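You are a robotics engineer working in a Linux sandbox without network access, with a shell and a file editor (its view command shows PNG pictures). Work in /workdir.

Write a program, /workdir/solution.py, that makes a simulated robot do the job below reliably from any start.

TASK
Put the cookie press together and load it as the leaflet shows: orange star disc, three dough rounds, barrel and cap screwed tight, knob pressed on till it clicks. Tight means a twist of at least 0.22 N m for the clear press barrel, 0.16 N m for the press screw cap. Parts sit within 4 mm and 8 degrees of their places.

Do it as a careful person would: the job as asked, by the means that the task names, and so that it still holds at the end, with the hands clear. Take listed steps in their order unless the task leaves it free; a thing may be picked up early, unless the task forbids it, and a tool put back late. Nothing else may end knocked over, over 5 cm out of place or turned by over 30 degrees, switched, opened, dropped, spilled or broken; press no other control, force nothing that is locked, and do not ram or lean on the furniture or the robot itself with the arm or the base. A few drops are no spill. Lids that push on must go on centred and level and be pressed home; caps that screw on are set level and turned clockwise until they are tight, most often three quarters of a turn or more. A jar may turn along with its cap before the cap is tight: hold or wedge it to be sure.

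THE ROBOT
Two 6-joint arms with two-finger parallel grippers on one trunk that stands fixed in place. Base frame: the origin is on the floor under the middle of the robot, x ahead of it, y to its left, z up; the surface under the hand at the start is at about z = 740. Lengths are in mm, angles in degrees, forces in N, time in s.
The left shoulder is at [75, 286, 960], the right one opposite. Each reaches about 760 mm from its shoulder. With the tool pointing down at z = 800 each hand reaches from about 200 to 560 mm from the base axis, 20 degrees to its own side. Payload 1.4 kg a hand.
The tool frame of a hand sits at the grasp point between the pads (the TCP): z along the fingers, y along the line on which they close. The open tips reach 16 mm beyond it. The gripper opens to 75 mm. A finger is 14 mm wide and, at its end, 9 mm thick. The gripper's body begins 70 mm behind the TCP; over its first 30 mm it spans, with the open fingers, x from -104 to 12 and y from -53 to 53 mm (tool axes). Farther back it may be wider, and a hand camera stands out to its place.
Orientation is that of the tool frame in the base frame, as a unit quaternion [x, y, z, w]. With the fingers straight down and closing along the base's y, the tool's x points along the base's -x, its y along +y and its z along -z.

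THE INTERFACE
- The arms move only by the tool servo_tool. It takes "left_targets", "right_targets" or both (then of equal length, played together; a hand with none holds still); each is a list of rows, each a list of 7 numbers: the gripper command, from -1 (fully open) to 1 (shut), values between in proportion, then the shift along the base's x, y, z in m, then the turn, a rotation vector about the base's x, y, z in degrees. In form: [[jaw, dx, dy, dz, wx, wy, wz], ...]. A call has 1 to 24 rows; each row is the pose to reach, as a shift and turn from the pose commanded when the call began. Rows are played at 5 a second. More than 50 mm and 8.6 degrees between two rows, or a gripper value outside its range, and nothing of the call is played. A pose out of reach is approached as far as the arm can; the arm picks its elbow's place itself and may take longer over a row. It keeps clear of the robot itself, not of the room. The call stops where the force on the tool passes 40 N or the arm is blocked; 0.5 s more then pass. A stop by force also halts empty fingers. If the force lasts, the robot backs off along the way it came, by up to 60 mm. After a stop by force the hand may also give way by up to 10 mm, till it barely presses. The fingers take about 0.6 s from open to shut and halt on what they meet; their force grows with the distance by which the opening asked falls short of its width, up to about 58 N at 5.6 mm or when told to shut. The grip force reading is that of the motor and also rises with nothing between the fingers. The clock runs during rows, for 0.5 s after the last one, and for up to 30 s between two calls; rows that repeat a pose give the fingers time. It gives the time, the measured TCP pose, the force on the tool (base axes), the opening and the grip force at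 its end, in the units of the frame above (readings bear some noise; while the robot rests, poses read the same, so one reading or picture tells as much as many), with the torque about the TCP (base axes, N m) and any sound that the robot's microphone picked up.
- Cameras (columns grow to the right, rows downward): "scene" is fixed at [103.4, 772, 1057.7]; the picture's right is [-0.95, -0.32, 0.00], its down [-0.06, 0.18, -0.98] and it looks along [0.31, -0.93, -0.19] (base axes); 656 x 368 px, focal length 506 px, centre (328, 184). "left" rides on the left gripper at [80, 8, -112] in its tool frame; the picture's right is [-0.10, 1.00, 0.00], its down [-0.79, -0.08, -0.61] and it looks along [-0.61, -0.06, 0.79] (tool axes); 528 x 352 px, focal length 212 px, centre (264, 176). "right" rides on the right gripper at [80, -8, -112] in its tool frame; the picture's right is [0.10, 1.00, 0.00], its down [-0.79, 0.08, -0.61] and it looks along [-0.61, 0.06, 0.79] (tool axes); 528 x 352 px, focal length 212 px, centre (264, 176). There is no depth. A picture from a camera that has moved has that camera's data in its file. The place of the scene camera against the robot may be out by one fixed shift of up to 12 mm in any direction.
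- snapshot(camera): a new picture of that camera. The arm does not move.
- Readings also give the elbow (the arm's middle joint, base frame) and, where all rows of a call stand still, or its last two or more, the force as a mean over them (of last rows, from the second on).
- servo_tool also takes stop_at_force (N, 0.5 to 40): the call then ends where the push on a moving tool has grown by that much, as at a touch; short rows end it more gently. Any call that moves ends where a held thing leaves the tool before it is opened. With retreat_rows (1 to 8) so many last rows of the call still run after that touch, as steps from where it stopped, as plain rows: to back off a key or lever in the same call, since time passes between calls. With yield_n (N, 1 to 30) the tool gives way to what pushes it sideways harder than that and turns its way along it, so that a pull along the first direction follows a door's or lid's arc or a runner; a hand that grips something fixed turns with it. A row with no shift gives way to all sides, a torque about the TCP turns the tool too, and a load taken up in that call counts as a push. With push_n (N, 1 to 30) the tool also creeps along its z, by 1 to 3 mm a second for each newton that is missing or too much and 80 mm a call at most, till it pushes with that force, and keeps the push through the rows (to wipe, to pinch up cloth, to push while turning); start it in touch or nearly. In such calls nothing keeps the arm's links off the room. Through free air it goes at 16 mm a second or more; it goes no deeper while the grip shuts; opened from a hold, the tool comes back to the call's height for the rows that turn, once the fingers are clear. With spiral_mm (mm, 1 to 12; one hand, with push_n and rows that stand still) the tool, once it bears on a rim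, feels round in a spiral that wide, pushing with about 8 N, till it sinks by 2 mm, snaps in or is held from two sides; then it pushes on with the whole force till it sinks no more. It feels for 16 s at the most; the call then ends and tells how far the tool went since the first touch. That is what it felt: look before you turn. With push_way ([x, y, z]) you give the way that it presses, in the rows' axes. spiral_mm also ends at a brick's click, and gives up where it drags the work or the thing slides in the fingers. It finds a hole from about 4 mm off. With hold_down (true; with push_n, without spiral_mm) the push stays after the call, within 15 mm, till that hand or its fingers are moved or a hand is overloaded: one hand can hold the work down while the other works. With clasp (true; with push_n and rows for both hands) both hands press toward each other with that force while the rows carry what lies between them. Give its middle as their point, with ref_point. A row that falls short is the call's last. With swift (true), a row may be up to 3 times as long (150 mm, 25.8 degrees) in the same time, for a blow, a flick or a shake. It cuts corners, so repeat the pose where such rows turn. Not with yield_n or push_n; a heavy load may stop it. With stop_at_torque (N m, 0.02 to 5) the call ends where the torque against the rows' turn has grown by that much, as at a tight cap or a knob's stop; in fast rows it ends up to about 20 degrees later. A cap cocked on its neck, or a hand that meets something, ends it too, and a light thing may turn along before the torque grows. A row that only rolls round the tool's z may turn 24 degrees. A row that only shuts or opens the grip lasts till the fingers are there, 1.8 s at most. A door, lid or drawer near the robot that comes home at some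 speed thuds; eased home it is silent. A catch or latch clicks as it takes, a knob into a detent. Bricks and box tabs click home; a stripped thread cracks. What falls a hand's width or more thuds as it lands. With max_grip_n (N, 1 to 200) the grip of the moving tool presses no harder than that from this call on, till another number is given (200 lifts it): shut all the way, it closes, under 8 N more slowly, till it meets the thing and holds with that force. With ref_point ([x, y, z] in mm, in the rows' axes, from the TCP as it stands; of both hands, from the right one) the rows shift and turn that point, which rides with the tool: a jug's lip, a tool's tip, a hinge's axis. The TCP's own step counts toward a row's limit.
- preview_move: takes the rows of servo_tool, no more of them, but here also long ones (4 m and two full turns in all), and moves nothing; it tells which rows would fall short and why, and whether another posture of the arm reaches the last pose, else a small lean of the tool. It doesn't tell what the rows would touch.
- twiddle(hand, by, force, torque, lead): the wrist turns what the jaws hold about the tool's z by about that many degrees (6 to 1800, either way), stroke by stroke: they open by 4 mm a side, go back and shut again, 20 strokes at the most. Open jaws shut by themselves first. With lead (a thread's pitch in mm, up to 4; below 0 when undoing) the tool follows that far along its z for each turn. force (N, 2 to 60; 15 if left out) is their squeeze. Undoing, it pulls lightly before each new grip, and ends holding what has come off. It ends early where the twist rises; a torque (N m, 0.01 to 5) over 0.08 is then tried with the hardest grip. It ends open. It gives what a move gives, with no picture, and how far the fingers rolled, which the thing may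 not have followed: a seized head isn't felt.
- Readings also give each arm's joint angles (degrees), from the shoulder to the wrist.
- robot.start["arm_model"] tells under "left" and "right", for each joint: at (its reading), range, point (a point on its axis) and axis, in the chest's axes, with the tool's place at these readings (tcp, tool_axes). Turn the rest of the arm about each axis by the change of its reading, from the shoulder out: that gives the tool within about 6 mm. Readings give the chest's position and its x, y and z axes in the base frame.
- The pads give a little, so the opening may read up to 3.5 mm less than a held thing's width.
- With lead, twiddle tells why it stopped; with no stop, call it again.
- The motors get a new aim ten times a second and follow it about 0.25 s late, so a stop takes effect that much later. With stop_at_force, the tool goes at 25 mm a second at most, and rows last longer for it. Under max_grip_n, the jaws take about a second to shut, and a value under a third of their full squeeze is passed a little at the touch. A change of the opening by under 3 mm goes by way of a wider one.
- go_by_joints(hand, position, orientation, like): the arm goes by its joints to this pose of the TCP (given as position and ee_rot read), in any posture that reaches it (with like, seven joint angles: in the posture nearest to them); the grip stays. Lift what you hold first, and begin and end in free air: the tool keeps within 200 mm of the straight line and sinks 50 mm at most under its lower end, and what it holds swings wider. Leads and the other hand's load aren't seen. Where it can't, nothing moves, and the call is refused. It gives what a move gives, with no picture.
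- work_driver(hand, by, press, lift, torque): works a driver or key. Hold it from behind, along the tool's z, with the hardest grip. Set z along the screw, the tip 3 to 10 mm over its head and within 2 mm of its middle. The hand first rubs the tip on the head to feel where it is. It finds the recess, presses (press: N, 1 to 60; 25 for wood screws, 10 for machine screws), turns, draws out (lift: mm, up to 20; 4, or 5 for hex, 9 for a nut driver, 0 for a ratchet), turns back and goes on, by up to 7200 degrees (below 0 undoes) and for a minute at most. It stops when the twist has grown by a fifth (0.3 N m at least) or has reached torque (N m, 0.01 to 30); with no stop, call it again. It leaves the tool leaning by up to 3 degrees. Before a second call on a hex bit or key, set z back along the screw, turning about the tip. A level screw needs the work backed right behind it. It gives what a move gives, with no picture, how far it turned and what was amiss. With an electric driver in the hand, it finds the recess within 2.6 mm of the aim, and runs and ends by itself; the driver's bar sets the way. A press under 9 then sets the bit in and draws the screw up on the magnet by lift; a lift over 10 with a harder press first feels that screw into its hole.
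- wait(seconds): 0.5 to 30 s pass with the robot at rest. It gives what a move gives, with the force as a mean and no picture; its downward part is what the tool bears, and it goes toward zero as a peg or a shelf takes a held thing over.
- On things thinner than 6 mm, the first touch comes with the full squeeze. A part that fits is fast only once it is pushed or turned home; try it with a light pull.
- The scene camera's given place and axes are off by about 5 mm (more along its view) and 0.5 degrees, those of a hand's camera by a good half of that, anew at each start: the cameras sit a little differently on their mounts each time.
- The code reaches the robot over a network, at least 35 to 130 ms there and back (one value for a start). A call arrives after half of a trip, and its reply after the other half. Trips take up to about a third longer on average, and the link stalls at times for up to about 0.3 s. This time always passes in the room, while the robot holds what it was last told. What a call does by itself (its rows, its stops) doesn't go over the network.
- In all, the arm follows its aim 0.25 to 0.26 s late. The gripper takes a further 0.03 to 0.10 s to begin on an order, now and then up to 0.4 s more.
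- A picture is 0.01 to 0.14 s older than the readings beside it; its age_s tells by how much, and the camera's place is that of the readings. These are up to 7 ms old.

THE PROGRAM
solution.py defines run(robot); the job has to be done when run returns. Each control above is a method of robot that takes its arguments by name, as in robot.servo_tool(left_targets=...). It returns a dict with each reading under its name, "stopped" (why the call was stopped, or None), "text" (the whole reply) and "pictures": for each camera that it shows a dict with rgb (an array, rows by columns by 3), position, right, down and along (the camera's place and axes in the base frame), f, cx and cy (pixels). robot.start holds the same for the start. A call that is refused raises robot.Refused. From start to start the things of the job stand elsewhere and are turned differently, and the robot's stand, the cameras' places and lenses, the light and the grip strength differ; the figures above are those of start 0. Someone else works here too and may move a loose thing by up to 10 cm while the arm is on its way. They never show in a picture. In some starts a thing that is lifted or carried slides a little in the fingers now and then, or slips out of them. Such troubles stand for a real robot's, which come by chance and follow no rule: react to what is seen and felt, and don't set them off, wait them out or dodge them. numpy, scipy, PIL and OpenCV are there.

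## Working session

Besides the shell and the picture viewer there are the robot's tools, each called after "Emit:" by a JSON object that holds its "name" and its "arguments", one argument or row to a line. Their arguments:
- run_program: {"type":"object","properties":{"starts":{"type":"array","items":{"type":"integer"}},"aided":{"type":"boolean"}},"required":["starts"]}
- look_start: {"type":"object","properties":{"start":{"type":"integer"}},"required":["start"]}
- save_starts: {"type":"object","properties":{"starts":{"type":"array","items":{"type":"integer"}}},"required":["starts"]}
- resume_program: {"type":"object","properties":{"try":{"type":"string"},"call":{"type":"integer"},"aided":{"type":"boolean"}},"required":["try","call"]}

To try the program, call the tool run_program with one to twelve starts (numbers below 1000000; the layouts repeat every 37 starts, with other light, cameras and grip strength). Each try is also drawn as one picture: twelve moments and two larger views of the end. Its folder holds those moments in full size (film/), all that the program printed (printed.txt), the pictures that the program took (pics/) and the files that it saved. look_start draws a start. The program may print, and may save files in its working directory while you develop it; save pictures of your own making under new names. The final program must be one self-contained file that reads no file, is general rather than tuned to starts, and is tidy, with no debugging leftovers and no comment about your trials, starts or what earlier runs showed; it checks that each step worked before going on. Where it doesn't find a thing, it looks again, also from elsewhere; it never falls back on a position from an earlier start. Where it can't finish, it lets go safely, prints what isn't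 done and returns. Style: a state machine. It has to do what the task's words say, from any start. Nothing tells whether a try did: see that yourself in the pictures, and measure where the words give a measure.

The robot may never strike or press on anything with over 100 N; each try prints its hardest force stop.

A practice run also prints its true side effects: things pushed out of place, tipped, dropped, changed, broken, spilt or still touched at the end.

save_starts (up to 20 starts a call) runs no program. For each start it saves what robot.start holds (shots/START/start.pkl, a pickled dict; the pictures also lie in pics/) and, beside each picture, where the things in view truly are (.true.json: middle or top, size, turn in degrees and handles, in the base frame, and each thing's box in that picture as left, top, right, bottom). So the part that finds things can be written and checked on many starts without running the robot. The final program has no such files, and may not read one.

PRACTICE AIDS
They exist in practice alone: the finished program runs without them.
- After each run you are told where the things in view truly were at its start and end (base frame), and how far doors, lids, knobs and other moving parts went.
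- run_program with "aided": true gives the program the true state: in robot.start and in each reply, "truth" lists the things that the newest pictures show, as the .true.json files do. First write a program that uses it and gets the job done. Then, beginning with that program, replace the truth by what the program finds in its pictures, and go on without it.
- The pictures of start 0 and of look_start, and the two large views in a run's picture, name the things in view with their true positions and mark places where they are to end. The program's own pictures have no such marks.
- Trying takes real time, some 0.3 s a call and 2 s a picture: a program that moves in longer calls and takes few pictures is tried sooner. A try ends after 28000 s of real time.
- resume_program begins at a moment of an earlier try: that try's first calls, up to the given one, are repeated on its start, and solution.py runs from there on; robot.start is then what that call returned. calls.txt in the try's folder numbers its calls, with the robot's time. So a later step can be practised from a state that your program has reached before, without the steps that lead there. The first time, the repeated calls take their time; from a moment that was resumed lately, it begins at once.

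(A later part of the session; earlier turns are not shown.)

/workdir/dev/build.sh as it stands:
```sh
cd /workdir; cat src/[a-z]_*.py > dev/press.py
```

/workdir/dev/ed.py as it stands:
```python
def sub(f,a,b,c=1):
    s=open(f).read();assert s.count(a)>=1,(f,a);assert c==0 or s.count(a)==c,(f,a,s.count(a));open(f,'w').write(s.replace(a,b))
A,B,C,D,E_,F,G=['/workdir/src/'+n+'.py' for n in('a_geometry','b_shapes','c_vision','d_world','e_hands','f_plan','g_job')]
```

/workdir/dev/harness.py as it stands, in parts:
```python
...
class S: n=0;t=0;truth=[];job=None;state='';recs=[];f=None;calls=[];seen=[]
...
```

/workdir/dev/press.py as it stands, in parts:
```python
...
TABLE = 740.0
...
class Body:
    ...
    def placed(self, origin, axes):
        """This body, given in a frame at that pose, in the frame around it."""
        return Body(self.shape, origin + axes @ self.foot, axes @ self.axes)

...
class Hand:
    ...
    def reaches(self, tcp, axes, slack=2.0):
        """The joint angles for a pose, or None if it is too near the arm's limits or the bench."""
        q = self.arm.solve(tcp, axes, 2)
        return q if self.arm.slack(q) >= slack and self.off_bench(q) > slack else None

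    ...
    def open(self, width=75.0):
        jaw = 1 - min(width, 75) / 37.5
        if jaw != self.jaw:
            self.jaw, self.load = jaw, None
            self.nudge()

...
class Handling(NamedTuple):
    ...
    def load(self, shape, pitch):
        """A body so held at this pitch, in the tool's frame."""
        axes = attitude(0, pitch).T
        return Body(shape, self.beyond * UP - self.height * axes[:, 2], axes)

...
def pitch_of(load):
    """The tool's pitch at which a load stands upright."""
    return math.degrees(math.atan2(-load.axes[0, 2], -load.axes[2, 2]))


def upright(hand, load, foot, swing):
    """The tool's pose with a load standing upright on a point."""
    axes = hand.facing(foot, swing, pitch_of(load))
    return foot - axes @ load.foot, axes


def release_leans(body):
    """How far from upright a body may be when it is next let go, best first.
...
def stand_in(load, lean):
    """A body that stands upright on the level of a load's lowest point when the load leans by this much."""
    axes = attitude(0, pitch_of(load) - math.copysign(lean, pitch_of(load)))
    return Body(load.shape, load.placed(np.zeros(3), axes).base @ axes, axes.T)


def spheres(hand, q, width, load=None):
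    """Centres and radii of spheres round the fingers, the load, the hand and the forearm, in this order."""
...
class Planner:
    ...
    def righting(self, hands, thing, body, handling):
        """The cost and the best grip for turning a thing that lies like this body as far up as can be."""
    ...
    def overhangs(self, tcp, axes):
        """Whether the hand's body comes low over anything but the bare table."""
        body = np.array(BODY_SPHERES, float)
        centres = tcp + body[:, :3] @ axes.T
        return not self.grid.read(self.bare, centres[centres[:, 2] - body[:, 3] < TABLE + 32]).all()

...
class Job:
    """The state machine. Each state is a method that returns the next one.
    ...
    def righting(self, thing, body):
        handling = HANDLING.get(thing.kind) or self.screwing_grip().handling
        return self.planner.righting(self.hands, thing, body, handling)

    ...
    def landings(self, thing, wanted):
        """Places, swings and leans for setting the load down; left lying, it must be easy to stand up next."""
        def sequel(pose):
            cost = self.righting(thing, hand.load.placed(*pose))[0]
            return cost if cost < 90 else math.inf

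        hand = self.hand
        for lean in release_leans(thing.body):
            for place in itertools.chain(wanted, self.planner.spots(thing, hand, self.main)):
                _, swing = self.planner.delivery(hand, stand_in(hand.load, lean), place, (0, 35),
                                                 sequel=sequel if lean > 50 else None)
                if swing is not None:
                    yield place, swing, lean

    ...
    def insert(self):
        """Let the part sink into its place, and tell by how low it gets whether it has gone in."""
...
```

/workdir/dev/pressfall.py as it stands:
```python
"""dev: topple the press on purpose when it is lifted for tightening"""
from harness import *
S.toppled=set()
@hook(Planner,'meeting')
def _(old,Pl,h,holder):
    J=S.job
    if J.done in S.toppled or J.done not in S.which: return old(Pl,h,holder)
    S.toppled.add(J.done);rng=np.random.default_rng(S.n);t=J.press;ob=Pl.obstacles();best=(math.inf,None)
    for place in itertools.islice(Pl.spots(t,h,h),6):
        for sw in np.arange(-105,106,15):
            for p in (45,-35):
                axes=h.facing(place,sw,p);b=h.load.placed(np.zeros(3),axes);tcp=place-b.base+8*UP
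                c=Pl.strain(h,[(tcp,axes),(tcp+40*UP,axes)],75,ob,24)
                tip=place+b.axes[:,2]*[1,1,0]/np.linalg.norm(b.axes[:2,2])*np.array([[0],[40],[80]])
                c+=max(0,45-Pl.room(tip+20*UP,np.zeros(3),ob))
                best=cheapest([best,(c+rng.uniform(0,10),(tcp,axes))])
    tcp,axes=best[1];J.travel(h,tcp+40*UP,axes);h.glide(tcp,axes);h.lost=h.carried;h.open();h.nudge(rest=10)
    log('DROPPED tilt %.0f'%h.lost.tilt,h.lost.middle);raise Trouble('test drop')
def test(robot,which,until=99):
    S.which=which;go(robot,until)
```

View /workdir/runs/066_start23/film.png

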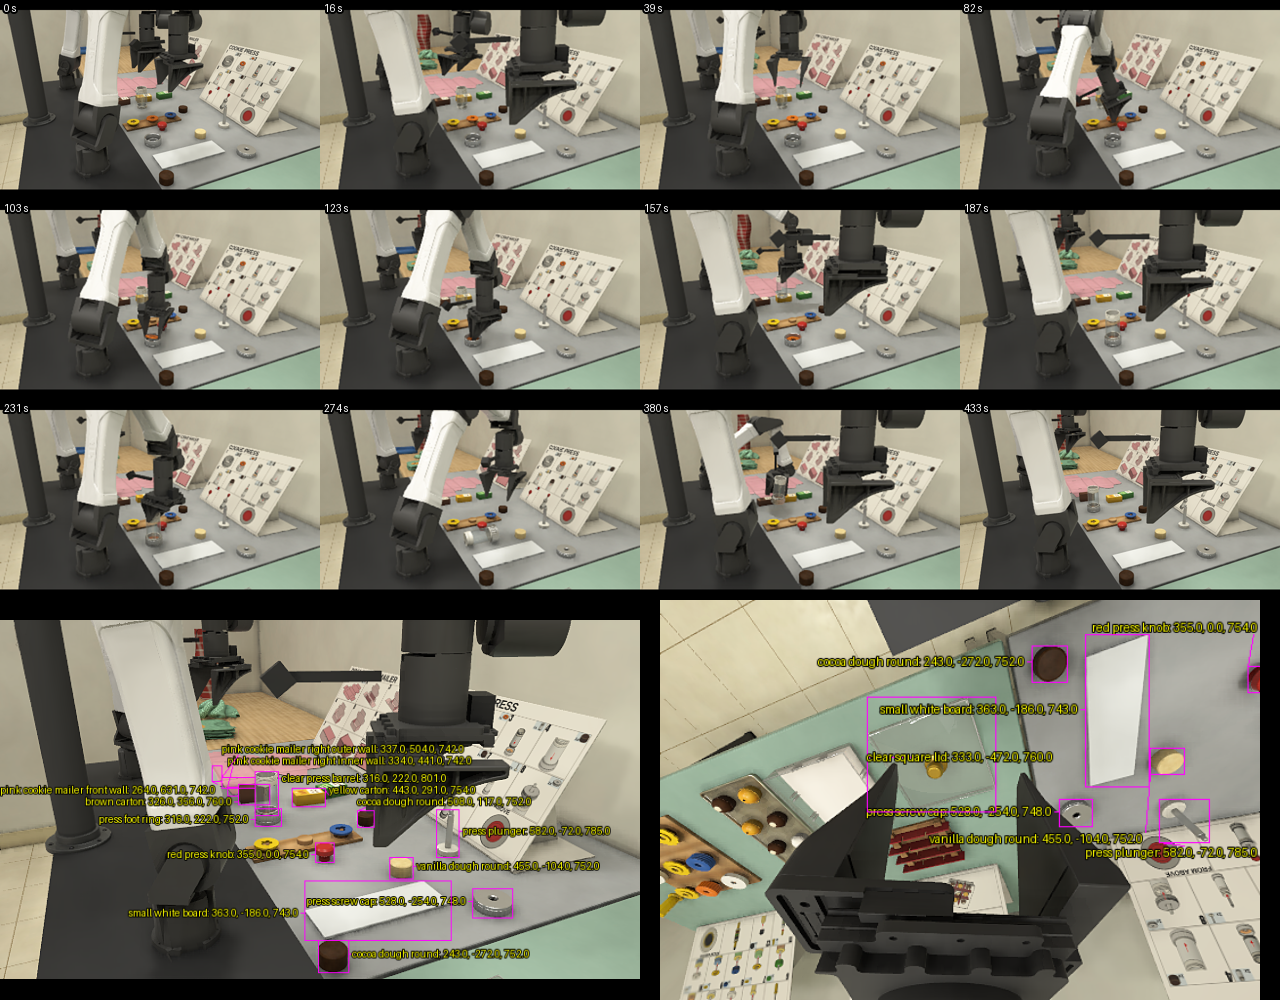

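```bash
cd /workdir; cat src/f_plan.py
```

```text
# ---------------------------------------------------------------- planning

# Spheres that enclose a finger (x, z, radius) and the rest of the hand (x, y, z, radius), in tool axes.
FINGER_SPHERES = ([(x, 11, 5) for x in (3, -4)] + [(x, 1, 6) for x in (2, -6, -13)]
                  + [(x, -12, 7) for x in (2, -9, -20)] + [(x, -27, 9) for x in (1, -14, -29)]
                  + [(x, -45, 11) for x in (0, -15, -30, -45)])
BODY_SPHERES = ([(x, y, -79, 20) for x in (-86, -59, -32, -5) for y in (-37, -12, 12, 37)]
                + [(-82, y, -58, 16) for y in (-37, -12, 12, 37)]
                + [(82, 0, -119, 23), (45, 0, -130, 18), (-44, 0, -130, 48)])

# How far the fingertips reach beyond the TCP.
TIP = 16.0

# How far back a hand stands to look at a thing before it takes it.
HOVER = 50.0

# How far the wrist is wound either way for a stroke of screwing.
WIND = 110.0


class Handling(NamedTuple):
    """How a part is held: at what height, how far beyond the TCP, at what width and how hard.

    On their way to it the fingers are wider by play. lying is another height for when it lies.
    """
    height: float
    beyond: float
    width: float
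    force: float
    play: float = 24.0
    lying: float = 0.0

    @property
    def opening(self):
        return min(75.0, self.width + self.play)

    def load(self, shape, pitch):
        """A body so held at this pitch, in the tool's frame."""
        axes = attitude(0, pitch).T
        return Body(shape, self.beyond * UP - self.height * axes[:, 2], axes)

    def raised(self, height):
        return self._replace(height=self.height + height, force=200)

    def stretched(self):
        """The same with the very tips, for a thing at the end of the arm's reach."""
        return self._replace(beyond=self.beyond + 6)

    def toppled(self, body):
        """The same for a body that lies on its side or upside down."""
        height = body.shape.height - 12 if body.upturned else self.lying or self.height
        return self._replace(height=height, beyond=8)


HANDLING = {RING: Handling(14, 9, 58, 40), DISC: Handling(2, 14, 47, 25),
            BARREL: Handling(80, 8, 48, 200), COCOA: Handling(20, 8, 40, 15, lying=14),
            VANILLA: Handling(20, 8, 40, 15, lying=14), PLUNGER: Handling(68, 4, 11, 40, lying=30),
            CAP: Handling(11, 11.5, 58, 40), KNOB: Handling(20, 10, 36, 200)}


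class Grip(NamedTuple):
    """A way to take hold of a thing."""
    hand: Hand
    axes: np.ndarray
    handling: Handling

    def pose(self, body, back=0.0):
        """The tool's pose at the body, or so far back on its way there."""
        way = UP - self.axes[:, 2]
        point = body.foot + body.axes[:, 2] * self.handling.height
        return point - self.axes[:, 2] * self.handling.beyond + back * way / np.linalg.norm(way), self.axes

    def lookout(self, body, back=HOVER):
        """The pose from which to look at the body first; by the bench, the camera has to see past its edge."""
        tcp, axes = self.pose(body, back)
        return tcp + max(0, BENCH[0] + 75 - body.middle[0]) * AHEAD, axes


def pitch_of(load):
    """The tool's pitch at which a load stands upright."""
    return math.degrees(math.atan2(-load.axes[0, 2], -load.axes[2, 2]))


def upright(hand, load, foot, swing):
    """The tool's pose with a load standing upright on a point."""
    axes = hand.facing(foot, swing, pitch_of(load))
    return foot - axes @ load.foot, axes


def release_leans(body):
    """How far from upright a body may be when it is next let go, best first.

    A lying one is stood up, or else only turned as it lies; an upturned one goes on its side.
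    """
    tipping = bearing((body.shape.height / 2, body.shape.solids[0][1]))
    return (90,) if body.upturned else (*range(0, int(0.66 * tipping), 5), body.tilt) if body.toppled else (0,)


def stand_in(load, lean):
    """A body that stands upright on the level of a load's lowest point when the load leans by this much."""
    axes = attitude(0, pitch_of(load) - math.copysign(lean, pitch_of(load)))
    return Body(load.shape, load.placed(np.zeros(3), axes).base @ axes, axes.T)


def spheres(hand, q, width, load=None):
    """Centres and radii of spheres round the fingers, the load, the hand and the forearm, in this order."""
    tcp, axes, (_, elbow, wrist, knuckle) = hand.arm.chain(q)
    local = [(x, side * (width / 2 + r - 1), z, r) for side in (-1, 1) for x, z, r in FINGER_SPHERES]
    for _, radius, low, high in load.shape.solids + load.shape.walls if load else ():
        local += [(*(load.foot + z * load.axes[:, 2]), radius) for z in np.arange(low + 4, high, 18)]
    local = np.array(local + BODY_SPHERES, float)
    true_tcp, true_axes = hand.arm.true_pose(q)
    links = np.vstack([knuckle, np.linspace(wrist, elbow, 5)]) + true_tcp - tcp
    return np.vstack([true_tcp + local[:, :3] @ true_axes.T, links]), np.append(local[:, 3], [45] * 6)


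class Planner:
    """Finds free places, grips and ways among the things of a world.

    failed lists the poses at which a grip went wrong.
    """

    SWINGS = sorted(range(-105, 106, 15), key=abs)

    def __init__(self, world):
        self.world, self.grid = world, Grid()
        self.bare, self.leaflet, self.rest, self.failed = None, math.inf, [], []

    def map_table(self):
        """Work out where the table is bare, and where the leaflet and the discs' rest stand."""
        world, votes, weights = self.world, 0.0, 0.1
        for view in world.views:
            image, shown = view.overhead(self.grid, TABLE)
            weight = shown * view.nearness(self.grid)
            votes += weight * (((view.tint(image) / np.float32([0.07, 0.07, 0.2])) ** 2).sum(-1) < 1)
            weights += weight
        self.bare = cv2.medianBlur((votes > 0.4 * weights).astype(np.uint8), 3)
        discs = [t.body.foot for t in world.things if t.kind in (DISC, BLUE, YELLOW)]
        middle = np.abs(self.grid.y) < 150
        ends = (cv2.erode(self.bare, disk(10))[:, middle] * self.grid.x[:, None]).max(0)
        self.leaflet = max(np.percentile(ends, 15) + 10, *(t.body.foot[0] + 40 for t in world.things))
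        along = max((a - b for a in discs for b in discs), key=np.linalg.norm)
        along = along / np.linalg.norm(along) if along.any() else AHEAD
        self.rest = [(*(discs[0] + k * along)[:2], 32, TABLE + 10) for k in range(-90, 91, 15)]
        for thing in world.things:
            if thing.kind in PLAIN + (KNOB,):
                away = self.grid.distance_from(thing.body.foot) - thing.body.shape.radius
                if self.bare[(away > 14) & (away < 20)].mean() > 0.88:
                    self.bare[away <= 14] = 1
            if thing.doubt > 1:
                self.ground(thing)

    def ground(self, thing):
        """Take a thing's level for sure where it stands on the bare table, and doubt it elsewhere."""
        under = self.bare[self.grid.distance_from(thing.body.middle) < thing.body.shape.radius + 3]
        thing.doubt = 0.2 if under.size and under.mean() > 0.95 else 4.0
        if thing.doubt < 1:
            thing.level = TABLE
            thing.body.foot[2] += TABLE - thing.body.base[2]

    def obstacles(self, ignore=None):
        """Upright cylinders (x, y, radius, top) round all things but one."""
        columns = [column for body in self.world.others(ignore) for column in body.columns()]
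        return np.reshape(self.rest + columns, (-1, 4))

    def room(self, centres, radii, obstacles):
        """The least gap between some spheres and the things or the leaning leaflet."""
        aside = np.hypot(centres[:, :1] - obstacles[:, 0], centres[:, 1:2] - obstacles[:, 1]) - obstacles[:, 2]
        gaps = np.hypot(aside.clip(0), (centres[:, 2:] - obstacles[:, 3]).clip(0)).min(1, initial=999)
        leaflet = self.leaflet + 0.3 * (centres[:, 2] - TABLE) - centres[:, 0]
        return float((np.minimum(gaps, leaflet) - radii).min())

    def strain(self, hand, poses, width, obstacles, wanted):
        """The cost of these poses for want of room or for a straight arm; infinite if one can't be taken."""
        room, elbow = wanted, STRAIGHT + 4
        for pose in poses:
            q = hand.reaches(*pose)
            if q is None:
                return math.inf
            centres, radii = spheres(hand, q, width)
            body = (centres[:, 2] - radii - TABLE)[2 * len(FINGER_SPHERES):].min()
            room, elbow = min(room, body + 8, self.room(centres, radii, obstacles)), min(elbow, q[2])
        return (wanted - room) ** 2 / 3 + (STRAIGHT + 4 - elbow) ** 2 / 6 if room > wanted / 3 else math.inf

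    def grip(self, hand, thing, handling, surcharges, wanted=0):
        """The cost and the best of a hand's grips on a thing, given what each pitch costs and the wanted swing."""
        obstacles, best = self.obstacles(thing), (math.inf, None)
        square = -bearing(thing.body.foot - hand.arm.base)
        for (pitch, surcharge), swing in itertools.product(surcharges.items(), self.SWINGS + [square]):
            cost = max(pitch, -2 * pitch) + surcharge + abs(swing - wanted) / 12
            if cost < best[0]:
                grip = Grip(hand, hand.facing(thing.body.foot, swing, pitch), handling)
                best = cheapest([best, (cost + self.access(grip, thing.body, obstacles), grip)])
        return best

    def access(self, grip, body, obstacles):
        """The cost of getting at a body with a grip."""
        poses = [grip.pose(body), grip.lookout(body), grip.pose(body, HOVER / 2)]
        failures = sum(steps_between(poses[0], pose, 12, 25) == 1 for pose in self.failed)
        return 25 * failures + self.strain(grip.hand, poses, grip.handling.opening, obstacles, 16)

    def righting(self, hands, thing, body, handling):
        """The cost and the best grip for turning a thing that lies like this body as far up as can be."""
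        obstacles, best = self.obstacles(thing), (math.inf, None)
        turns = range(0, 360, 15) if body.upturned else (0, 180)
        for hand, angle, pitch in itertools.product(hands, turns, range(-35, 51, 5)):
            grip = Grip(hand, attitude(bearing(body.axes[:, 2]) + angle, pitch), handling.toppled(body))
            load, choice = body.within(*grip.pose(body)), release_leans(body)
            cost = abs(pitch) / 10 + min(
                ((lean - choice[0]) ** 2 / 40 for lean in choice if -41 < pitch_of(stand_in(load, lean)) < 56),
                default=math.inf)
            if cost < best[0]:
                cost += self.access(grip, body, obstacles)
            if cost < best[0]:
                best = cheapest([best, (cost + 250 * self.overhangs(*grip.pose(body)), grip)])
        return best

    def overhangs(self, tcp, axes):
        """Whether the hand's body comes low over anything but the bare table."""
        body = np.array(BODY_SPHERES, float)
        centres = tcp + body[:, :3] @ axes.T
        return not self.grid.read(self.bare, centres[centres[:, 2] - body[:, 3] < TABLE + 32]).all()

    def rake(self, thing, hands):
        """A way to set the shut fingertips on a thing's top with the wrist rolled, which reaches farthest."""
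        obstacles, best = self.obstacles(thing), (math.inf, None)
        for hand, pitch, roll in itertools.product(hands, (45, 50, 55, 60), (90, -90)):
            axes = hand.facing(thing.body.foot, 0, pitch) @ about(2, roll)
            grip = Grip(hand, axes, Handling(thing.body.shape.height + 10, TIP, 0, 0, 4))
            poses = [grip.pose(thing.body, back) for back in (0, HOVER)]
            best = cheapest([best, (pitch + self.strain(hand, poses, 4, obstacles, 16), grip)])
        return best[1]

    def delivery(self, hand, load, foot, heights, onto=None, sequel=None):
        """The cost and the best swing for holding a load upright at these heights over a point.

        sequel gives what the first of these poses costs later on.
        """
        obstacles, best = self.obstacles(onto), (math.inf, None)
        for swing in self.SWINGS:
            if abs(swing) / 12 < best[0]:
                poses = [upright(hand, load, foot + height * UP, swing) for height in heights]
                cost = abs(swing) / 12 + self.strain(hand, poses, 70, obstacles, 20)
                best = cheapest([best, (cost + (sequel(poses[0]) if sequel and cost < best[0] else 0), swing)])
        return best

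    def spot_costs(self, thing, hands):
        """A map of how ill each place suits for standing a thing on, to be worked at by these hands.

        The hands need room on the near side of far things, and on the far side of those by the bench.
        """
        margin = cv2.distanceTransform(np.pad(self.bare, 1), cv2.DIST_L2, 5)[1:-1, 1:-1] * CELL
        costs = np.where(margin > thing.body.shape.radius + 8, 3 * (60 - margin).clip(0), math.inf)
        costs += 6 * (BENCH[0] + 90 - self.grid.x[:, None]).clip(0)
        for other in self.world.others(thing):
            gap = self.grid.distance_from(other.foot) - other.shape.radius - thing.body.shape.radius
            wanted = 75 if other.shape.height > 50 else 50
            costs += np.where(gap > 18, 2 * (wanted - gap).clip(0), math.inf)
            base = min((hand.arm.base for hand in hands), key=lambda point: apart(point, other.foot))
            if other.foot[0] < BENCH[0] + 80 and other.shape is not DISC_SHAPE:
                costs += 3 * (130 - self.grid.distance_from(other.foot + 50 * AHEAD)).clip(0)
            if apart(base, other.foot) > 520:
                behind = other.foot + (base - other.foot) * 160 / apart(base, other.foot)
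                costs += (120 - self.grid.distance_from(behind)).clip(0) * (apart(base, other.foot) - 520) / 100
        return costs

    def spots(self, thing, hand, heir):
        """Free places near a thing where one hand can stand it and another, or the same, take it; best first."""
        away = self.grid.distance_from(hand.arm.base)
        costs = self.spot_costs(thing, [heir]) + np.where((230 < away) & (away < 610), 0, math.inf)
        costs += 0.3 * self.grid.distance_from(thing.body.foot)
        costs += (np.abs(self.grid.distance_from(heir.arm.base) - 380) - 90).clip(0)
        while costs.min() < math.inf:
            place = self.grid.peak(-costs)[1]
            yield place
            costs[self.grid.distance_from(place) < 40] = math.inf

    def site(self, press, hands):
        """Where to build the press, and the hand that can screw on it there."""
        found = []
        for main, helper in (hands, hands[::-1]):
            near, far = (self.grid.distance_from(hand.arm.base) for hand in (main, helper))
            costs = self.spot_costs(press, hands) + np.where((270 < near) & (near < 435), 0, math.inf)
            costs += 0.6 * (far - 440).clip(0) + 200 * (far > 620)
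            costs += 2 * (near - 400).clip(0) + 2 * (330 - near).clip(0)
            costs += 110 * (self.grid.distance_from(press.body.foot) > CELL)
            cell, place = self.grid.peak(-costs)
            found.append((costs[cell], place, main))
        cost, place, main = cheapest(found)
        if cost == math.inf:
            raise Trouble("there is no free place for the press")
        return place, main

    def meeting(self, hand, holder):
        """Where one hand can turn the lifted press while the other holds its ring, and the holder's pitch."""
        obstacles, best = self.obstacles(), (math.inf, None)
        for x, y, z in itertools.product(range(280, 441, 40), range(40, 241, 40), (830, 860, 885)):
            place = np.array([x, y * hand.side, z], float)
            poses = [upright(hand, hand.load, place, swing) for swing in (0, WIND, -WIND)]
            cost = apart(place, hand.pose[0]) / 50 + (z - 830) / 10 + self.strain(hand, poses, 60, obstacles, 20)
            cost += max(0, 10 - hand.arm.slack(hand.arm.solve(*poses[0]))) ** 2 / 4
            for pitch in (85, 80) if cost < best[0] else ():
                axes = holder.facing(place, 0, pitch)
                poses = [(place + 12 * UP - back * axes[:, 2], axes) for back in (90, 45, 4)]
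                strain = self.strain(holder, poses, 75, obstacles, 30)
                best = cheapest([best, (cost + 85 - pitch + strain, (place, pitch))])
        if best[1] is None:
            raise Trouble("the hands find no place to meet")
        return best[1]

    def way(self, hand, goal):
        """Joint angles, row by row, of the lowest way to a goal that keeps well clear of everything."""
        obstacles, best = self.obstacles(), (-math.inf, None)
        for height in (0, 880, 920, 960, 1000, 1050):
            stops = [hand.q, self.raised(hand, hand.q, height), self.raised(hand, goal, height), goal]
            way = stops[:1]
            for a, b in zip(stops, stops[1:]):
                if a is not b and np.abs(a - b).max() > 0.2:
                    probes = [hand.arm.chain(q)[:2] for q in np.linspace(a, b, 5)]
                    count = max(steps_between(p, q, 8, 1.8) for p, q in zip(probes, probes[1:]))
                    way += list(np.linspace(a, b, count + 1)[1:])
            rooms = []
            for q in way:
                centres, radii = spheres(hand, q, hand.width, hand.load)
                rooms.append(min(self.room(centres, radii, obstacles), (centres[:, 2] - radii).min() - TABLE - 25,
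                                 hand.off_bench(q) + 30))
            ramp = 6.0 * np.arange(len(way))
            wanted = np.minimum(np.minimum(rooms[0] + ramp, rooms[-1] + ramp[::-1]), 30)
            best = best_of([best, (min(rooms - wanted), way[1:] or [goal])])
            if best[0] > -3:
                break
        return best[1]

    @staticmethod
    def raised(hand, q, height):
        """Joint angles with the tool at least this high, drawn in as far as that needs."""
        tcp, axes, _ = hand.arm.chain(q)
        inward = (hand.arm.base - tcp) * [1, 1, 0] / apart(hand.arm.base, tcp)
        for pull in range(0, 300, 15) if tcp[2] < height else ():
            found = hand.arm.joints(tcp + pull * inward + (height - tcp[2]) * UP, axes)
            if hand.arm.slack(found) > 2 and found[2] > STRAIGHT:
                return found
        return q
```

```bash
cd /workdir; ls runs/066_start23/film; cat src/a_geometry.py; python3 - <<'E'
import sys,pickle; sys.path.insert(0,'dev')
from harness import *
r=pickle.load(open('runs/066_start23/recs.pkl','rb'))
print(type(r), (r.keys() if isinstance(r,dict) else [type(x) for x in r]))
E
sed -n 90,130p dev/harness.py
```

```text
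00_0s.png
01_16s.png
02_39s.png
03_82s.png
04_103s.png
05_123s.png
06_157s.png
07_187s.png
08_231s.png
09_274s.png
10_380s.png
11_433s.png
"""Put the cookie press together and load it, with two arms and their hand cameras.

Lengths are in mm and angles in degrees. A pose is a point and a matrix whose columns are the
tool's axes. The arms' readings are somewhat off, so the program fits their errors to the parts
it sees, and lines each carried part up with the press in one and the same picture.
"""
import contextlib
import copy
import itertools
import math
from collections import Counter
from typing import NamedTuple

import cv2
import numpy as np
from scipy.spatial.transform import Rotation

TABLE = 740.0
AHEAD, LEFT, UP = np.eye(3)
DOWN = np.diag([-1.0, 1.0, -1.0])


class Trouble(Exception):
    """A step did not work out."""


# ---------------------------------------------------------------- geometry

def turn(vector):
    """The rotation matrix of a rotation vector."""
    x, y, z = (math.radians(v) for v in vector)
    angle = math.sqrt(x * x + y * y + z * z) + 1e-12
    cross = np.array([[0, -z, y], [z, 0, -x], [-y, x, 0]]) / angle
    return np.eye(3) + math.sin(angle) * cross + (1 - math.cos(angle)) * cross @ cross


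def turn_of(matrix):
    return Rotation.from_matrix(matrix).as_rotvec(degrees=True)


def attitude(yaw, pitch=0.0):
    """Tool axes with the fingers pitched from straight down toward the direction yaw."""
    return turn([0, 0, yaw]) @ turn([0, -pitch, 0]) @ DOWN


def bearing(vector):
    return math.degrees(math.atan2(vector[1], vector[0]))


def apart(a, b):
    """Distance as seen from above."""
    return math.hypot(a[0] - b[0], a[1] - b[1])


def about(axis, angle):
    """A rotation about x, y or z."""
    c, s = math.cos(math.radians(angle)), math.sin(math.radians(angle))
    rows = ([[1, 0, 0], [0, c, -s], [0, s, c]], [[c, 0, s], [0, 1, 0], [-s, 0, c]],
            [[c, -s, 0], [s, c, 0], [0, 0, 1]])
    return np.array(rows[axis])


class Kinematics:
    """One arm's links, and the errors that lie between its readings and its true pose.

    The errors are a shift and a lean of its base, six joint offsets and the sag of three joints.
    """

    LOW = np.array([-148.0, -88, 2, -88, 2, -118])
    HIGH = np.array([173.0, 118, 160, 88, 178, 118])
    UPPER, FORE, FORE_UP, WRIST, HAND, HAND_OUT = 264.0, 245.0, 60.0, 74.05, 166.3, 44.05
    USUAL = np.array([0.0] * 12 + [0.04, 0.05, 0.45])
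    SPREAD = np.array([6, 6, 4, 0.6, 0.6, 0.1] + [0.8, 1, 1, 1.5, 1.5, 1.5] + [0.04, 0.12, 0.25])

    def __init__(self, side):
        self.side = side
        self.base = np.array([60.0, 300.0 * side, 960.0])
        self.errors = self.USUAL.copy()

    def chain(self, q):
        """Tool point, tool axes and the places of the joints for these joint angles."""
        s = self.side
        plane = about(2, -s * q[0])
        shoulder = self.base + plane[:, 0] * 20
        elbow = shoulder + plane @ about(1, q[1])[:, 2] * self.UPPER
        fore = plane @ about(1, q[1] + q[2] - 90)
        wrist = elbow + fore @ [self.FORE, 0, self.FORE_UP]
        link = fore @ about(1, q[3])
        knuckle = wrist + link[:, 0] * self.WRIST
        axes = (link @ about(2, s * (q[4] - 90)) @ about(0, -s * q[5]))[:, ::-1] * [-1, 1, 1]
        tcp = knuckle + axes @ [self.HAND_OUT, 0, self.HAND]
        return tcp, axes, (shoulder, elbow, wrist, knuckle)

    def joints(self, tcp, axes):
        """The inverse of chain; None out of reach."""
        s = self.side
        knuckle = tcp - axes @ [self.HAND_OUT, 0, self.HAND] - self.base
        heading = bearing(knuckle)
        local = about(2, -heading) @ axes
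        swing = math.degrees(math.asin(max(-1, min(1, local[1, 2]))))
        pitch = math.atan2(-local[2, 2], local[0, 2])
        out = math.hypot(knuckle[0], knuckle[1]) - 20 - self.WRIST * math.cos(pitch)
        up = knuckle[2] + self.WRIST * math.sin(pitch)
        span, fore = math.hypot(out, up), math.hypot(self.FORE, self.FORE_UP)
        if not 60 < span < self.UPPER + fore:
            return None
        lift = math.acos((self.UPPER**2 + span**2 - fore**2) / (2 * self.UPPER * span))
        upper = math.atan2(out, up) - lift
        lower = math.atan2(self.FORE_UP, self.FORE) - math.atan2(
            up - self.UPPER * math.cos(upper), out - self.UPPER * math.sin(upper))
        rest = (about(1, math.degrees(pitch)) @ about(2, swing)).T @ local[:, 1]
        return np.array([-s * heading, math.degrees(upper), math.degrees(lower - upper) + 90,
                         math.degrees(pitch - lower), 90 + s * swing, -s * bearing(rest[1:])])

    def true_pose(self, q, errors=None):
        errors = self.errors if errors is None else errors
        _, axes, (shoulder, elbow, wrist, knuckle) = self.chain(q)
        weights = [(14.0, (shoulder + elbow) / 2), (10.0, (elbow + wrist) / 2),
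                   (6.0, knuckle), (9.0, knuckle + axes[:, 2] * 75)]
        outward = (shoulder - self.base) / 20
        bent = q + errors[6:12]
        for k, joint in enumerate((shoulder, elbow, wrist)):
            moment = sum(weight * (at - joint) for weight, at in weights[k:]) @ outward / 1000
            bent[k + 1] += errors[12 + k] * moment
        tcp, axes, _ = self.chain(bent)
        lean = turn(errors[3:6])
        return self.base + errors[:3] + lean @ (tcp - self.base), lean @ axes

    def solve(self, tcp, axes, rounds=3):
        """The joint readings at which the tool truly has this pose; None out of reach."""
        aim, aim_axes = tcp, axes
        for _ in range(rounds):
            q = self.joints(aim, aim_axes)
            if q is None:
                return None
            got, got_axes = self.true_pose(q)
            aim, aim_axes = aim + tcp - got, axes @ got_axes.T @ aim_axes
        return self.joints(aim, aim_axes)

    def slack(self, q):
        """How far the joints are from their limits."""
        return -90.0 if q is None else float(min((q - self.LOW).min(), (self.HIGH - q).min()))


<class 'tuple'> [<class 'list'>, <class 'list'>]
            if name in('fetch','tighten','run_down','recover','place_ring','finish'): dump(J)
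            if name=='fetch' and J.done>=S.until: return None
            try: return old(J)
            except Trouble as e: log('TROUBLE',e);raise
            except Exception as e: log('TROUBLE Error',repr(e));traceback.print_exc(file=S.f);raise
        hook(Job,name)(f)
def go(robot,until=99,resume=None,state=None,n=0):
    S.f=open('log.txt','w');S.until=until;rb=Rec(robot);S.n=n
    try:
        if resume:
            J=pickle.load(open(resume,'rb'));J.link.robot=rb;J.link.now=robot.start;S.job=J;vars(J.planner).setdefault('failed',[]);st=J.stage;J.stage=lambda:(setattr(J,'stage',st),getattr(J,state))[1];J.run()
        else: J=S.job=Job(rb);J.run()
        log('END',J.done);print('done',J.done,'t',S.t,'cpu %.0f'%time.process_time(),'rss',resource.getrusage(0).ru_maxrss//1000)
    except Exception: traceback.print_exc(file=S.f);S.f.flush();print(traceback.format_exc()[-600:])
    finally:
        for r,v,_ in S.seen:
            w=slim(v);w.rgb=cv2.imencode('.png',w.rgb)[1];w.free=cv2.imencode('.png',w.free)[1];S.recs.append(dict(r,view=w))
        pickle.dump((S.recs,S.calls),open('recs.pkl','wb'))
```

```bash
cd /workdir; python3 - <<'E'
import sys,pickle; sys.path.insert(0,'dev')
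from harness import *
recs,calls=pickle.load(open('runs/066_start23/recs.pkl','rb'))
for n,st,name,k,o in calls:
    if 160<=n<=192:
        R=Rotation.from_quat(o['left_ee_rot']).as_matrix()
        print(n,st,name,np.array(o['left_position']),'z',np.round(R[:,2],2).tolist(),'x',np.round(R[:,0],2).tolist(),np.array(o['left_joint angles']),(o.get('stopped') or '')[20:80])
J=pickle.load(open('runs/066_start23/job_169.pkl','rb'))
H=J.hands[0];print(pitch_of(H.load),H.load.foot)
E
cat src/e_hands.py
```

```text
160 set_upright servo_tool [268.9 -88.8 828.7] z [0.02, -0.01, -1.0] x [-1.0, 0.04, -0.02] [57.4 48.2  0.  70.8 59.9 90.9 54.9] 
# ---------------------------------------------------------------- moving the arms

# With the elbow's angle under this, the arm is nearly straight and the hand swings at each quick move.
STRAIGHT = 42.0

# The front edge (x, z) of the bench that carries the arms, and points in the hand that keep 26 mm off it.
BENCH = np.array([165.0, 853.0])
HULL = np.array([(80, 0, -120)] + [(x, y, z) for y in (-40, 40) for x, z in (
    (-20, -4), (-36, -4), (-88, -56), (-8, -70), (-72, -100), (-44, -160))], float)


def steps_between(a, b, step, angle=7.0):
    """Into how many rows the way between two poses has to be cut."""
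    return 1 + int(max(np.linalg.norm(b[0] - a[0]) / step, np.linalg.norm(turn_of(b[1] @ a[1].T)) / angle))


class Link:
    """The robot, its latest readings and the sounds that it has heard."""

    def __init__(self, robot):
        self.robot, self.now, self.heard = robot, robot.start, ""

    def servo(self, **arguments):
        try:
            self.now = self.robot.servo_tool(**arguments)
        except self.robot.Refused as refusal:
            raise Trouble(f"a move was refused ({refusal})") from refusal
        self.heard += str(self.now.get("heard", ""))
        return self.now


class Hand:
    """An arm with its gripper and camera.

    load is the body that it holds, in the tool's frame; lost is where the last one slipped out.
    """

    def __init__(self, link, name, side):
        self.link, self.name, self.side, self.arm = link, name, side, Kinematics(side)
        self.jaw, self.load, self.lost, self.white = -1.0, None, None, None
        tcp, axes = self.told_pose
        eye, eye_axes = camera_pose(link.now["pictures"][name])
        self.told_mount = (eye - tcp) @ axes, axes.T @ eye_axes
        self.eye = self.told_mount[0]

    def reading(self, name):
        return np.array(self.link.now[f"{self.name}_{name}"], float)

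    @property
    def width(self):
        return float(self.reading("gripper_width"))

    @property
    def told_pose(self):
        return self.reading("position"), Rotation.from_quat(self.reading("ee_rot")).as_matrix()

    @property
    def q(self):
        q = self.arm.joints(*self.told_pose)
        return np.delete(self.reading("joint angles"), 2) if q is None else q

    @property
    def pose(self):
        return self.arm.true_pose(self.q)

    @property
    def carried(self):
        return self.load.placed(*self.pose)

    def facing(self, point, swing=0.0, pitch=0.0):
        """Tool axes at a point, swung from the direction in which the arm reaches out to it."""
        return attitude(bearing(point - self.arm.base) + swing, pitch)

    def off_bench(self, q):
        """How much closer the hand could get to the bench, or its camera to the foot of an arm."""
        tcp, axes, _ = self.arm.chain(q)
        points = tcp + HULL @ axes.T
        return min(np.hypot(*(points[:, ::2] - BENCH).clip(0).T).min() - 26,
                   apart(np.abs(points[0]), np.abs(self.arm.base)) - 86)

    def reaches(self, tcp, axes, slack=2.0):
        """The joint angles for a pose, or None if it is too near the arm's limits or the bench."""
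        q = self.arm.solve(tcp, axes, 2)
        return q if self.arm.slack(q) >= slack and self.off_bench(q) > slack else None

    def aim(self, tcp, axes):
        """What the readings will say at a true pose."""
        q = self.arm.solve(tcp, axes)
        if self.arm.slack(q) < -2:
            raise Trouble(f"the {self.name} arm can't reach far enough")
        return self.arm.chain(q)[:2]

    def servo(self, moves, **options):
        """Play rows of a shift and a turn; False if the call was stopped."""
        rows = [[float(v) for v in (self.jaw, *np.divide(shift, 1000), *spin)] for shift, spin in moves]
        stopped = self.link.servo(**{f"{self.name}_targets": rows}, **options)["stopped"]
        if self.load is not None and (self.width < 3 or "left the tool" in (stopped or "")):
            self.lost, self.load = self.carried, None
            raise Trouble(f"the {self.name} hand lost its load")
        return not stopped

    def eased(self, poses):
        """These poses, with short steps and a rest added where the arm is nearly straight."""
        way, last, rest = [], self.q, 0
        for pose in poses:
            q = self.arm.joints(*pose)
            q = last if q is None else q
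            count = int(abs(min(q[2], STRAIGHT) - min(last[2], STRAIGHT)) / 0.4)
            way += [self.arm.chain(between)[:2] for between in np.linspace(last, q, count + 2)[1:-1]] + [pose]
            last, rest = q, 8 if count else max(0, rest - 1)
        return way + way[-1:] * rest

    def play(self, poses, **options):
        """Go through poses as the readings tell them, which also takes out the arm's lag so far."""
        poses = self.eased(poses)
        for first in range(0, len(poses), 22):
            tcp, axes = self.told_pose
            moves = [(p - tcp, turn_of(a @ axes.T)) for p, a in poses[first:first + 22]]
            if not self.servo(moves, **options):
                return False
        return True

    def nudge(self, shift=(0, 0, 0), rest=0, **options):
        """Shift from the commanded pose, then stand still for some rows."""
        return self.servo([(shift, np.zeros(3))] * (1 + rest), **options)

    def screw(self, angle, rows=1, rest=0, **options):
        """Turn clockwise about the true vertical, from the commanded pose."""
        tcp, axes = self.pose
        (start, start_axes), *poses = (self.aim(tcp, turn(-a * UP) @ axes) for a in np.linspace(0, angle, rows + 1))
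        return self.servo([(p - start, turn_of(a @ start_axes.T)) for p, a in poses + poses[-1:] * rest], **options)

    def glide(self, tcp, axes, step=15.0, **options):
        """Go straight to a pose."""
        start, goal = self.told_pose, self.aim(tcp, axes)
        spin = turn_of(goal[1] @ start[1].T)
        shares = np.linspace(0, 1, steps_between(start, goal, step) + 1)[1:]
        poses = [(start[0] + s * (goal[0] - start[0]), turn(s * spin) @ start[1]) for s in shares]
        return self.play(poses + [goal], **options)

    def settle(self, tcp, axes, within=0.5):
        """Come to rest right at a pose, always from the same side so that friction acts alike."""
        goal = self.aim(tcp, axes)
        detour = goal[0] + self.facing(tcp) @ [0, 3, -3], goal[1]
        for _ in range(4):
            if apart(self.told_pose[0], goal[0]) < within and abs(self.told_pose[0][2] - goal[0][2]) < 1.5:
                return
            self.play([detour, detour, goal, goal])

    def follow(self, way):
        """Go along joint angles."""
        poses = [self.arm.chain(q)[:2] for q in way]
        if not self.play(poses + poses[-1:]):
            raise Trouble(f"the {self.name} arm was stopped on its way")

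    def sink(self, depth, force=5.0):
        """Feel downward, by about this depth at most, till the tool bears on something."""
        tcp, axes = self.pose
        way = self.aim(tcp - depth * UP, axes)[0] - self.aim(tcp, axes)[0]
        push = {"push_n": force, "push_way": list(way / np.linalg.norm(way))}
        height, rows = tcp[2], min(23, int(depth / 4))
        while height > tcp[2] - depth - 8:
            self.nudge(rest=rows, **push)
            before, height, rows = height, self.pose[0][2], 2
            if before - height < 1.5:
                return

    def ease_off(self):
        """Rise just so far that the tool bears on nothing."""
        height = self.pose[0][2]
        for _ in range(8):
            if self.pose[0][2] < height + 1.2:
                self.nudge(2.5 * UP)

    def withdraw(self, distance):
        """Go back and up, as far as the arm reaches."""
        tcp, axes = self.pose
        for share, way in itertools.product((1, 0.75, 0.5, 0.25), (UP - axes[:, 2], -axes[:, 2])):
            goal = tcp + share * distance * way / np.linalg.norm(way)
            if self.reaches(goal, axes, 0) is not None:
                self.glide(goal, axes, 10)
                return

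    def grip(self, force):
        self.jaw = 1.0
        self.nudge(rest=1, max_grip_n=force)

    def open(self, width=75.0):
        jaw = 1 - min(width, 75) / 37.5
        if jaw != self.jaw:
            self.jaw, self.load = jaw, None
            self.nudge()

    def look(self):
        view = View(self, self.link.robot.snapshot(camera=self.name)["pictures"][self.name])
        if self.white is not None:
            view.balance()
        return view

    def inspect_load(self):
        """Take a picture and see in it how the load sits in the fingers."""
        view = self.look()
        x, y, z = view.tool.T
        before = self.load.placed(view.tcp, view.tool)
        body, _ = view.fit(before, np.vstack([shifts((x, 5), (y, 1.5), (z, 5)), leans((y, 6))]), held=True)
        points = before.contour(view.eye)[0]
        moved = body.foot + (points - before.foot) @ before.axes @ body.axes.T
        if np.linalg.norm(view.project(moved) - view.project(points), axis=1).mean() > 1.5:
            self.load = view.load = body.within(view.tcp, view.tool)
        return view

    def deepen(self, drop):
        """Take the load to be this much lower than thought, along the ray on which the camera sees it."""
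        ray = self.load.middle - self.eye
        self.load = self.load.moved(np.append(-drop * ray / (ray @ self.load.axes[:, 2]), np.zeros(3)))

    def calibrate(self, views):
        """Find the camera's place by the fingers, and its white balance by the table."""
        self.eye = self.eye - np.median([view.finger_offset() for view in views], axis=0)
        self.white = np.median([c for c in map(View.table_colour, views) if c is not None], axis=0)
        for view in views:
            view.locate()
            view.balance()

Traceback (most recent call last):
  File "<stdin>", line 6, in <module>
KeyError: 'left_ee_rot'
```

View /workdir/runs/066_start23/film/10_380s.png

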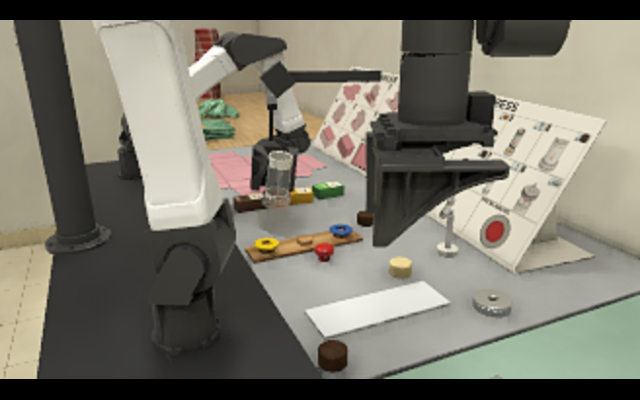

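```bash
cd /workdir; python3 - <<'E'
import sys; sys.path.insert(0,'dev')
from ed import *
sub(G,'''        """Places, swings and leans for setting the load down; left lying, it must be easy to stand up next."""
        def sequel(pose):
            cost = self.righting(thing, hand.load.placed(*pose))[0]
            return cost if cost < 90 else math.inf
''','''        """Places, swings and leans for setting the load down.

        With a fallen one the hand may get low, which needs the bare table; left lying, it must be easy to stand up.
        """
        def sequel(pose):
            if self.planner.overhangs(*pose):
                return math.inf
            cost = self.righting(thing, hand.load.placed(*pose))[0] if lean > 50 else 0
            return cost if cost < 90 else math.inf
''')
sub(G,"sequel=sequel if lean > 50 else None)","sequel=sequel if thing.body.toppled else None)")
E
sh dev/build.sh
cat > dev/tland.py <<'E'
import sys,pickle,time; sys.path.insert(0,'/workdir/dev')
from harness import *
J=pickle.load(open(sys.argv[1],'rb'));S.job=J;S.f=sys.stdout
H=J.hand;t=J.carrying;print('pitch',pitch_of(H.load),t.body.toppled,t.body.tilt,release_leans(t.body))
t0=time.time()
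for k,(p,sw,lean) in enumerate(J.landings(t,())):
    pose=upright(H,stand_in(H.load,lean),p,sw);q=H.reaches(*pose);c,r=spheres(H,q,H.width)
    low=c[c[:,2]-r<TABLE+35];print(p,sw,lean,'pitch %.0f'%pitch_of(stand_in(H.load,lean)),'tcp',pose[0],'low',len(low),low.min(0) if len(low) else '',low.max(0) if len(low) else '','%.1fs'%(time.time()-t0))
    if k>5: break
E
python3 dev/tland.py runs/066_start23/job_169.pkl
```

```text
pitch -93.131906213163 True 93.0 (0, 5, 10, 15, 93.0)
[255.  157.5 740. ] 105 10 pitch -83 tcp [254.9 157.5 840.3] low 14 [244.7 206.9 764.4] [321.4 314.5 817.1] 0.4s
[317.5 245.  740. ] -105 10 pitch -83 tcp [317.6 245.  840.3] low 14 [235.2  95.8 764.4] [319.9 201.8 817.4] 0.5s
[357.5 242.5 740. ] -105 10 pitch -83 tcp [357.6 242.5 840.3] low 14 [278.3  91.6 764.4] [361.4 198.1 817. ] 0.5s
[255.  -92.5 740. ] 105 15 pitch -78 tcp [252.1 -94.9 841.6] low 8 [282.9 -73.9 773.3] [347.8  -4.3 773.7] 0.6s
[295. 170. 740.] 105 15 pitch -78 tcp [294.  166.4 841.6] low 8 [275.8 229.  773.3] [352.8 267.5 773.7] 0.7s
[392.5 -80.  740. ] 105 15 pitch -78 tcp [390.3 -83.  841.6] low 8 [400.5 -42.4 773.3] [473.9  16.5 773.7] 0.7s
[335.  167.5 740. ] 105 15 pitch -78 tcp [334.2 163.9 841.6] low 8 [311.5 229.3 773.3] [388.2 264.1 773.7] 0.7s
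```

```bash
cd /workdir; python3 - <<'E'
import sys; sys.path.insert(0,'dev')
from ed import *
sub(F,'''def spheres(hand, q, width, load=None):''','''def workable(load, leans, play=0):
    """Those of the leans at which the hand is steep enough to set a load down."""
    return [lean for lean in leans if -41 - play < pitch_of(stand_in(load, lean)) < 56 + play]


def spheres(hand, q, width, load=None):''')
sub(F,'''            cost = abs(pitch) / 10 + min(
                ((lean - choice[0]) ** 2 / 40 for lean in choice if -41 < pitch_of(stand_in(load, lean)) < 56),
                default=math.inf)
''','''            cost = abs(pitch) / 10 + (min(workable(load, choice), default=math.inf) - choice[0]) ** 2 / 40
''')
sub(G,"        for lean in release_leans(thing.body):\n","        for lean in workable(hand.load, release_leans(thing.body), 12) or (0,):\n")
E
sh dev/build.sh;python3 dev/tland.py runs/066_start23/job_169.pkl; grep -n "def toppled" -B12 -A22 src/b_shapes.py | sed -n 1,60p; grep -n "leans(" dev/press.py
```

```text
pitch -93.131906213163 True 93.0 (0, 5, 10, 15, 93.0)
[312.5 -85.  740. ] 0 93.0 pitch -0 tcp [290.  -50.4 772.3] low 10 [265.1 -76.8 761.3] [320.8 -32.9 771.3] 1.0s
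[280. -60. 740.] -15 93.0 pitch -0 tcp [268.4 -20.4 772.3] low 10 [240.7 -40.8 761.3] [299.3  -9.7 771.3] 1.9s
[352.5 -85.  740. ] -30 93.0 pitch -0 tcp [347.4 -44.  772.3] low 10 [319.  -60.5 761.3] [377.2 -37.6 771.3] 2.9s
[255.  -92.5 740. ] -45 93.0 pitch -0 tcp [268.3 -53.4 772.3] low 10 [237.3 -74.8 761.3] [295.8 -41.8 771.3] 4.3s
[260. -25. 740.] -30 93.0 pitch -0 tcp [259.   16.3 772.3] low 10 [230.6   2.5 761.3] [287.7  20.1 771.3] 5.3s
[467.5 -20.  740. ] -30 93.0 pitch -0 tcp [452.2  18.4 772.3] low 10 [425.2  -4.2 761.3] [483.4  31.4 771.3] 5.8s
[295. 170. 740.] -60 93.0 pitch -0 tcp [294.4 211.3 772.3] low 10 [266.  197.8 761.3] [322.9 214.8 771.3] 6.8s
39-    def middle(self):
40-        return self.foot + self.axes[:, 2] * self.shape.height / 2
41-
42-    @property
43-    def tilt(self):
44-        return math.degrees(math.acos(max(-1, min(1, self.axes[2, 2]))))
45-
46-    @property
47-    def askew(self):
48-        return self.tilt > 5
49-
50-    @property
51:    def toppled(self):
52-        return self.tilt > 30
53-
54-    @property
55-    def upturned(self):
56-        return self.tilt > 150
57-
58-    @property
59-    def lying(self):
60-        return self.toppled and not self.upturned
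61-
62-    @property
63-    def base(self):
64-        """The point under its middle that is level with its lowest point."""
65-        lowest = min(height * self.axes[2, 2] - radius * math.sin(math.radians(self.tilt))
66-                     for _, radius, *ends in self.shape.solids for height in ends)
67-        return np.append(self.middle[:2], self.foot[2] + lowest)
68-
69-    def moved(self, twist):
70-        """Shifted by the twist's first half and turned about the middle by its second."""
71-        rotation = turn(twist[3:])
72-        foot = self.middle + twist[:3] + rotation @ (self.foot - self.middle)
73-        return Body(self.shape, foot, rotation @ self.axes)
412:def leans(*pairs):
663:            twists = np.vstack([twists, leans((UP, 12))])
1051:        body, _ = view.fit(before, np.vstack([shifts((x, 5), (y, 1.5), (z, 5)), leans((y, 6))]), held=True)
1161:def release_leans(body):
1284:            load, choice = body.within(*grip.pose(body)), release_leans(body)
1679:        for lean in workable(hand.load, release_leans(thing.body), 12) or (0,):
```

```bash
cd /workdir; python3 - <<'E'
import sys; sys.path.insert(0,'dev')
from ed import *
sub(F,'''def workable(load, leans, play=0):
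    """Those of the leans at which the hand is steep enough to set a load down."""
    return [lean for lean in leans if''','''def workable(load, choice, play=0):
    """Those of some leans at which the hand is steep enough to set a load down."""
    return [lean for lean in choice if''')
sub(G,'''        hand = self.hand
        for lean in workable(hand.load, release_leans(thing.body), 12) or (0,):
''','''        hand, choice = self.hand, release_leans(thing.body)
        for lean in workable(hand.load, choice, 12) or choice:
''')
E
sh dev/build.sh;python3 dev/tland.py runs/066_start23/job_169.pkl | head -3
cat > solution.py <<'E'
import sys; sys.path.insert(0,'/workdir/dev')
from pressfall import test, Job
Job.TRIES=4
def run(robot): test(robot,(1,),2)
E
```

```text
pitch -93.131906213163 True 93.0 (0, 5, 10, 15, 93.0)
[312.5 -85.  740. ] 0 93.0 pitch -0 tcp [290.  -50.4 772.3] low 10 [265.1 -76.8 761.3] [320.8 -32.9 771.3] 1.3s
[280. -60. 740.] -15 93.0 pitch -0 tcp [268.4 -20.4 772.3] low 10 [240.7 -40.8 761.3] [299.3  -9.7 771.3] 2.1s
```

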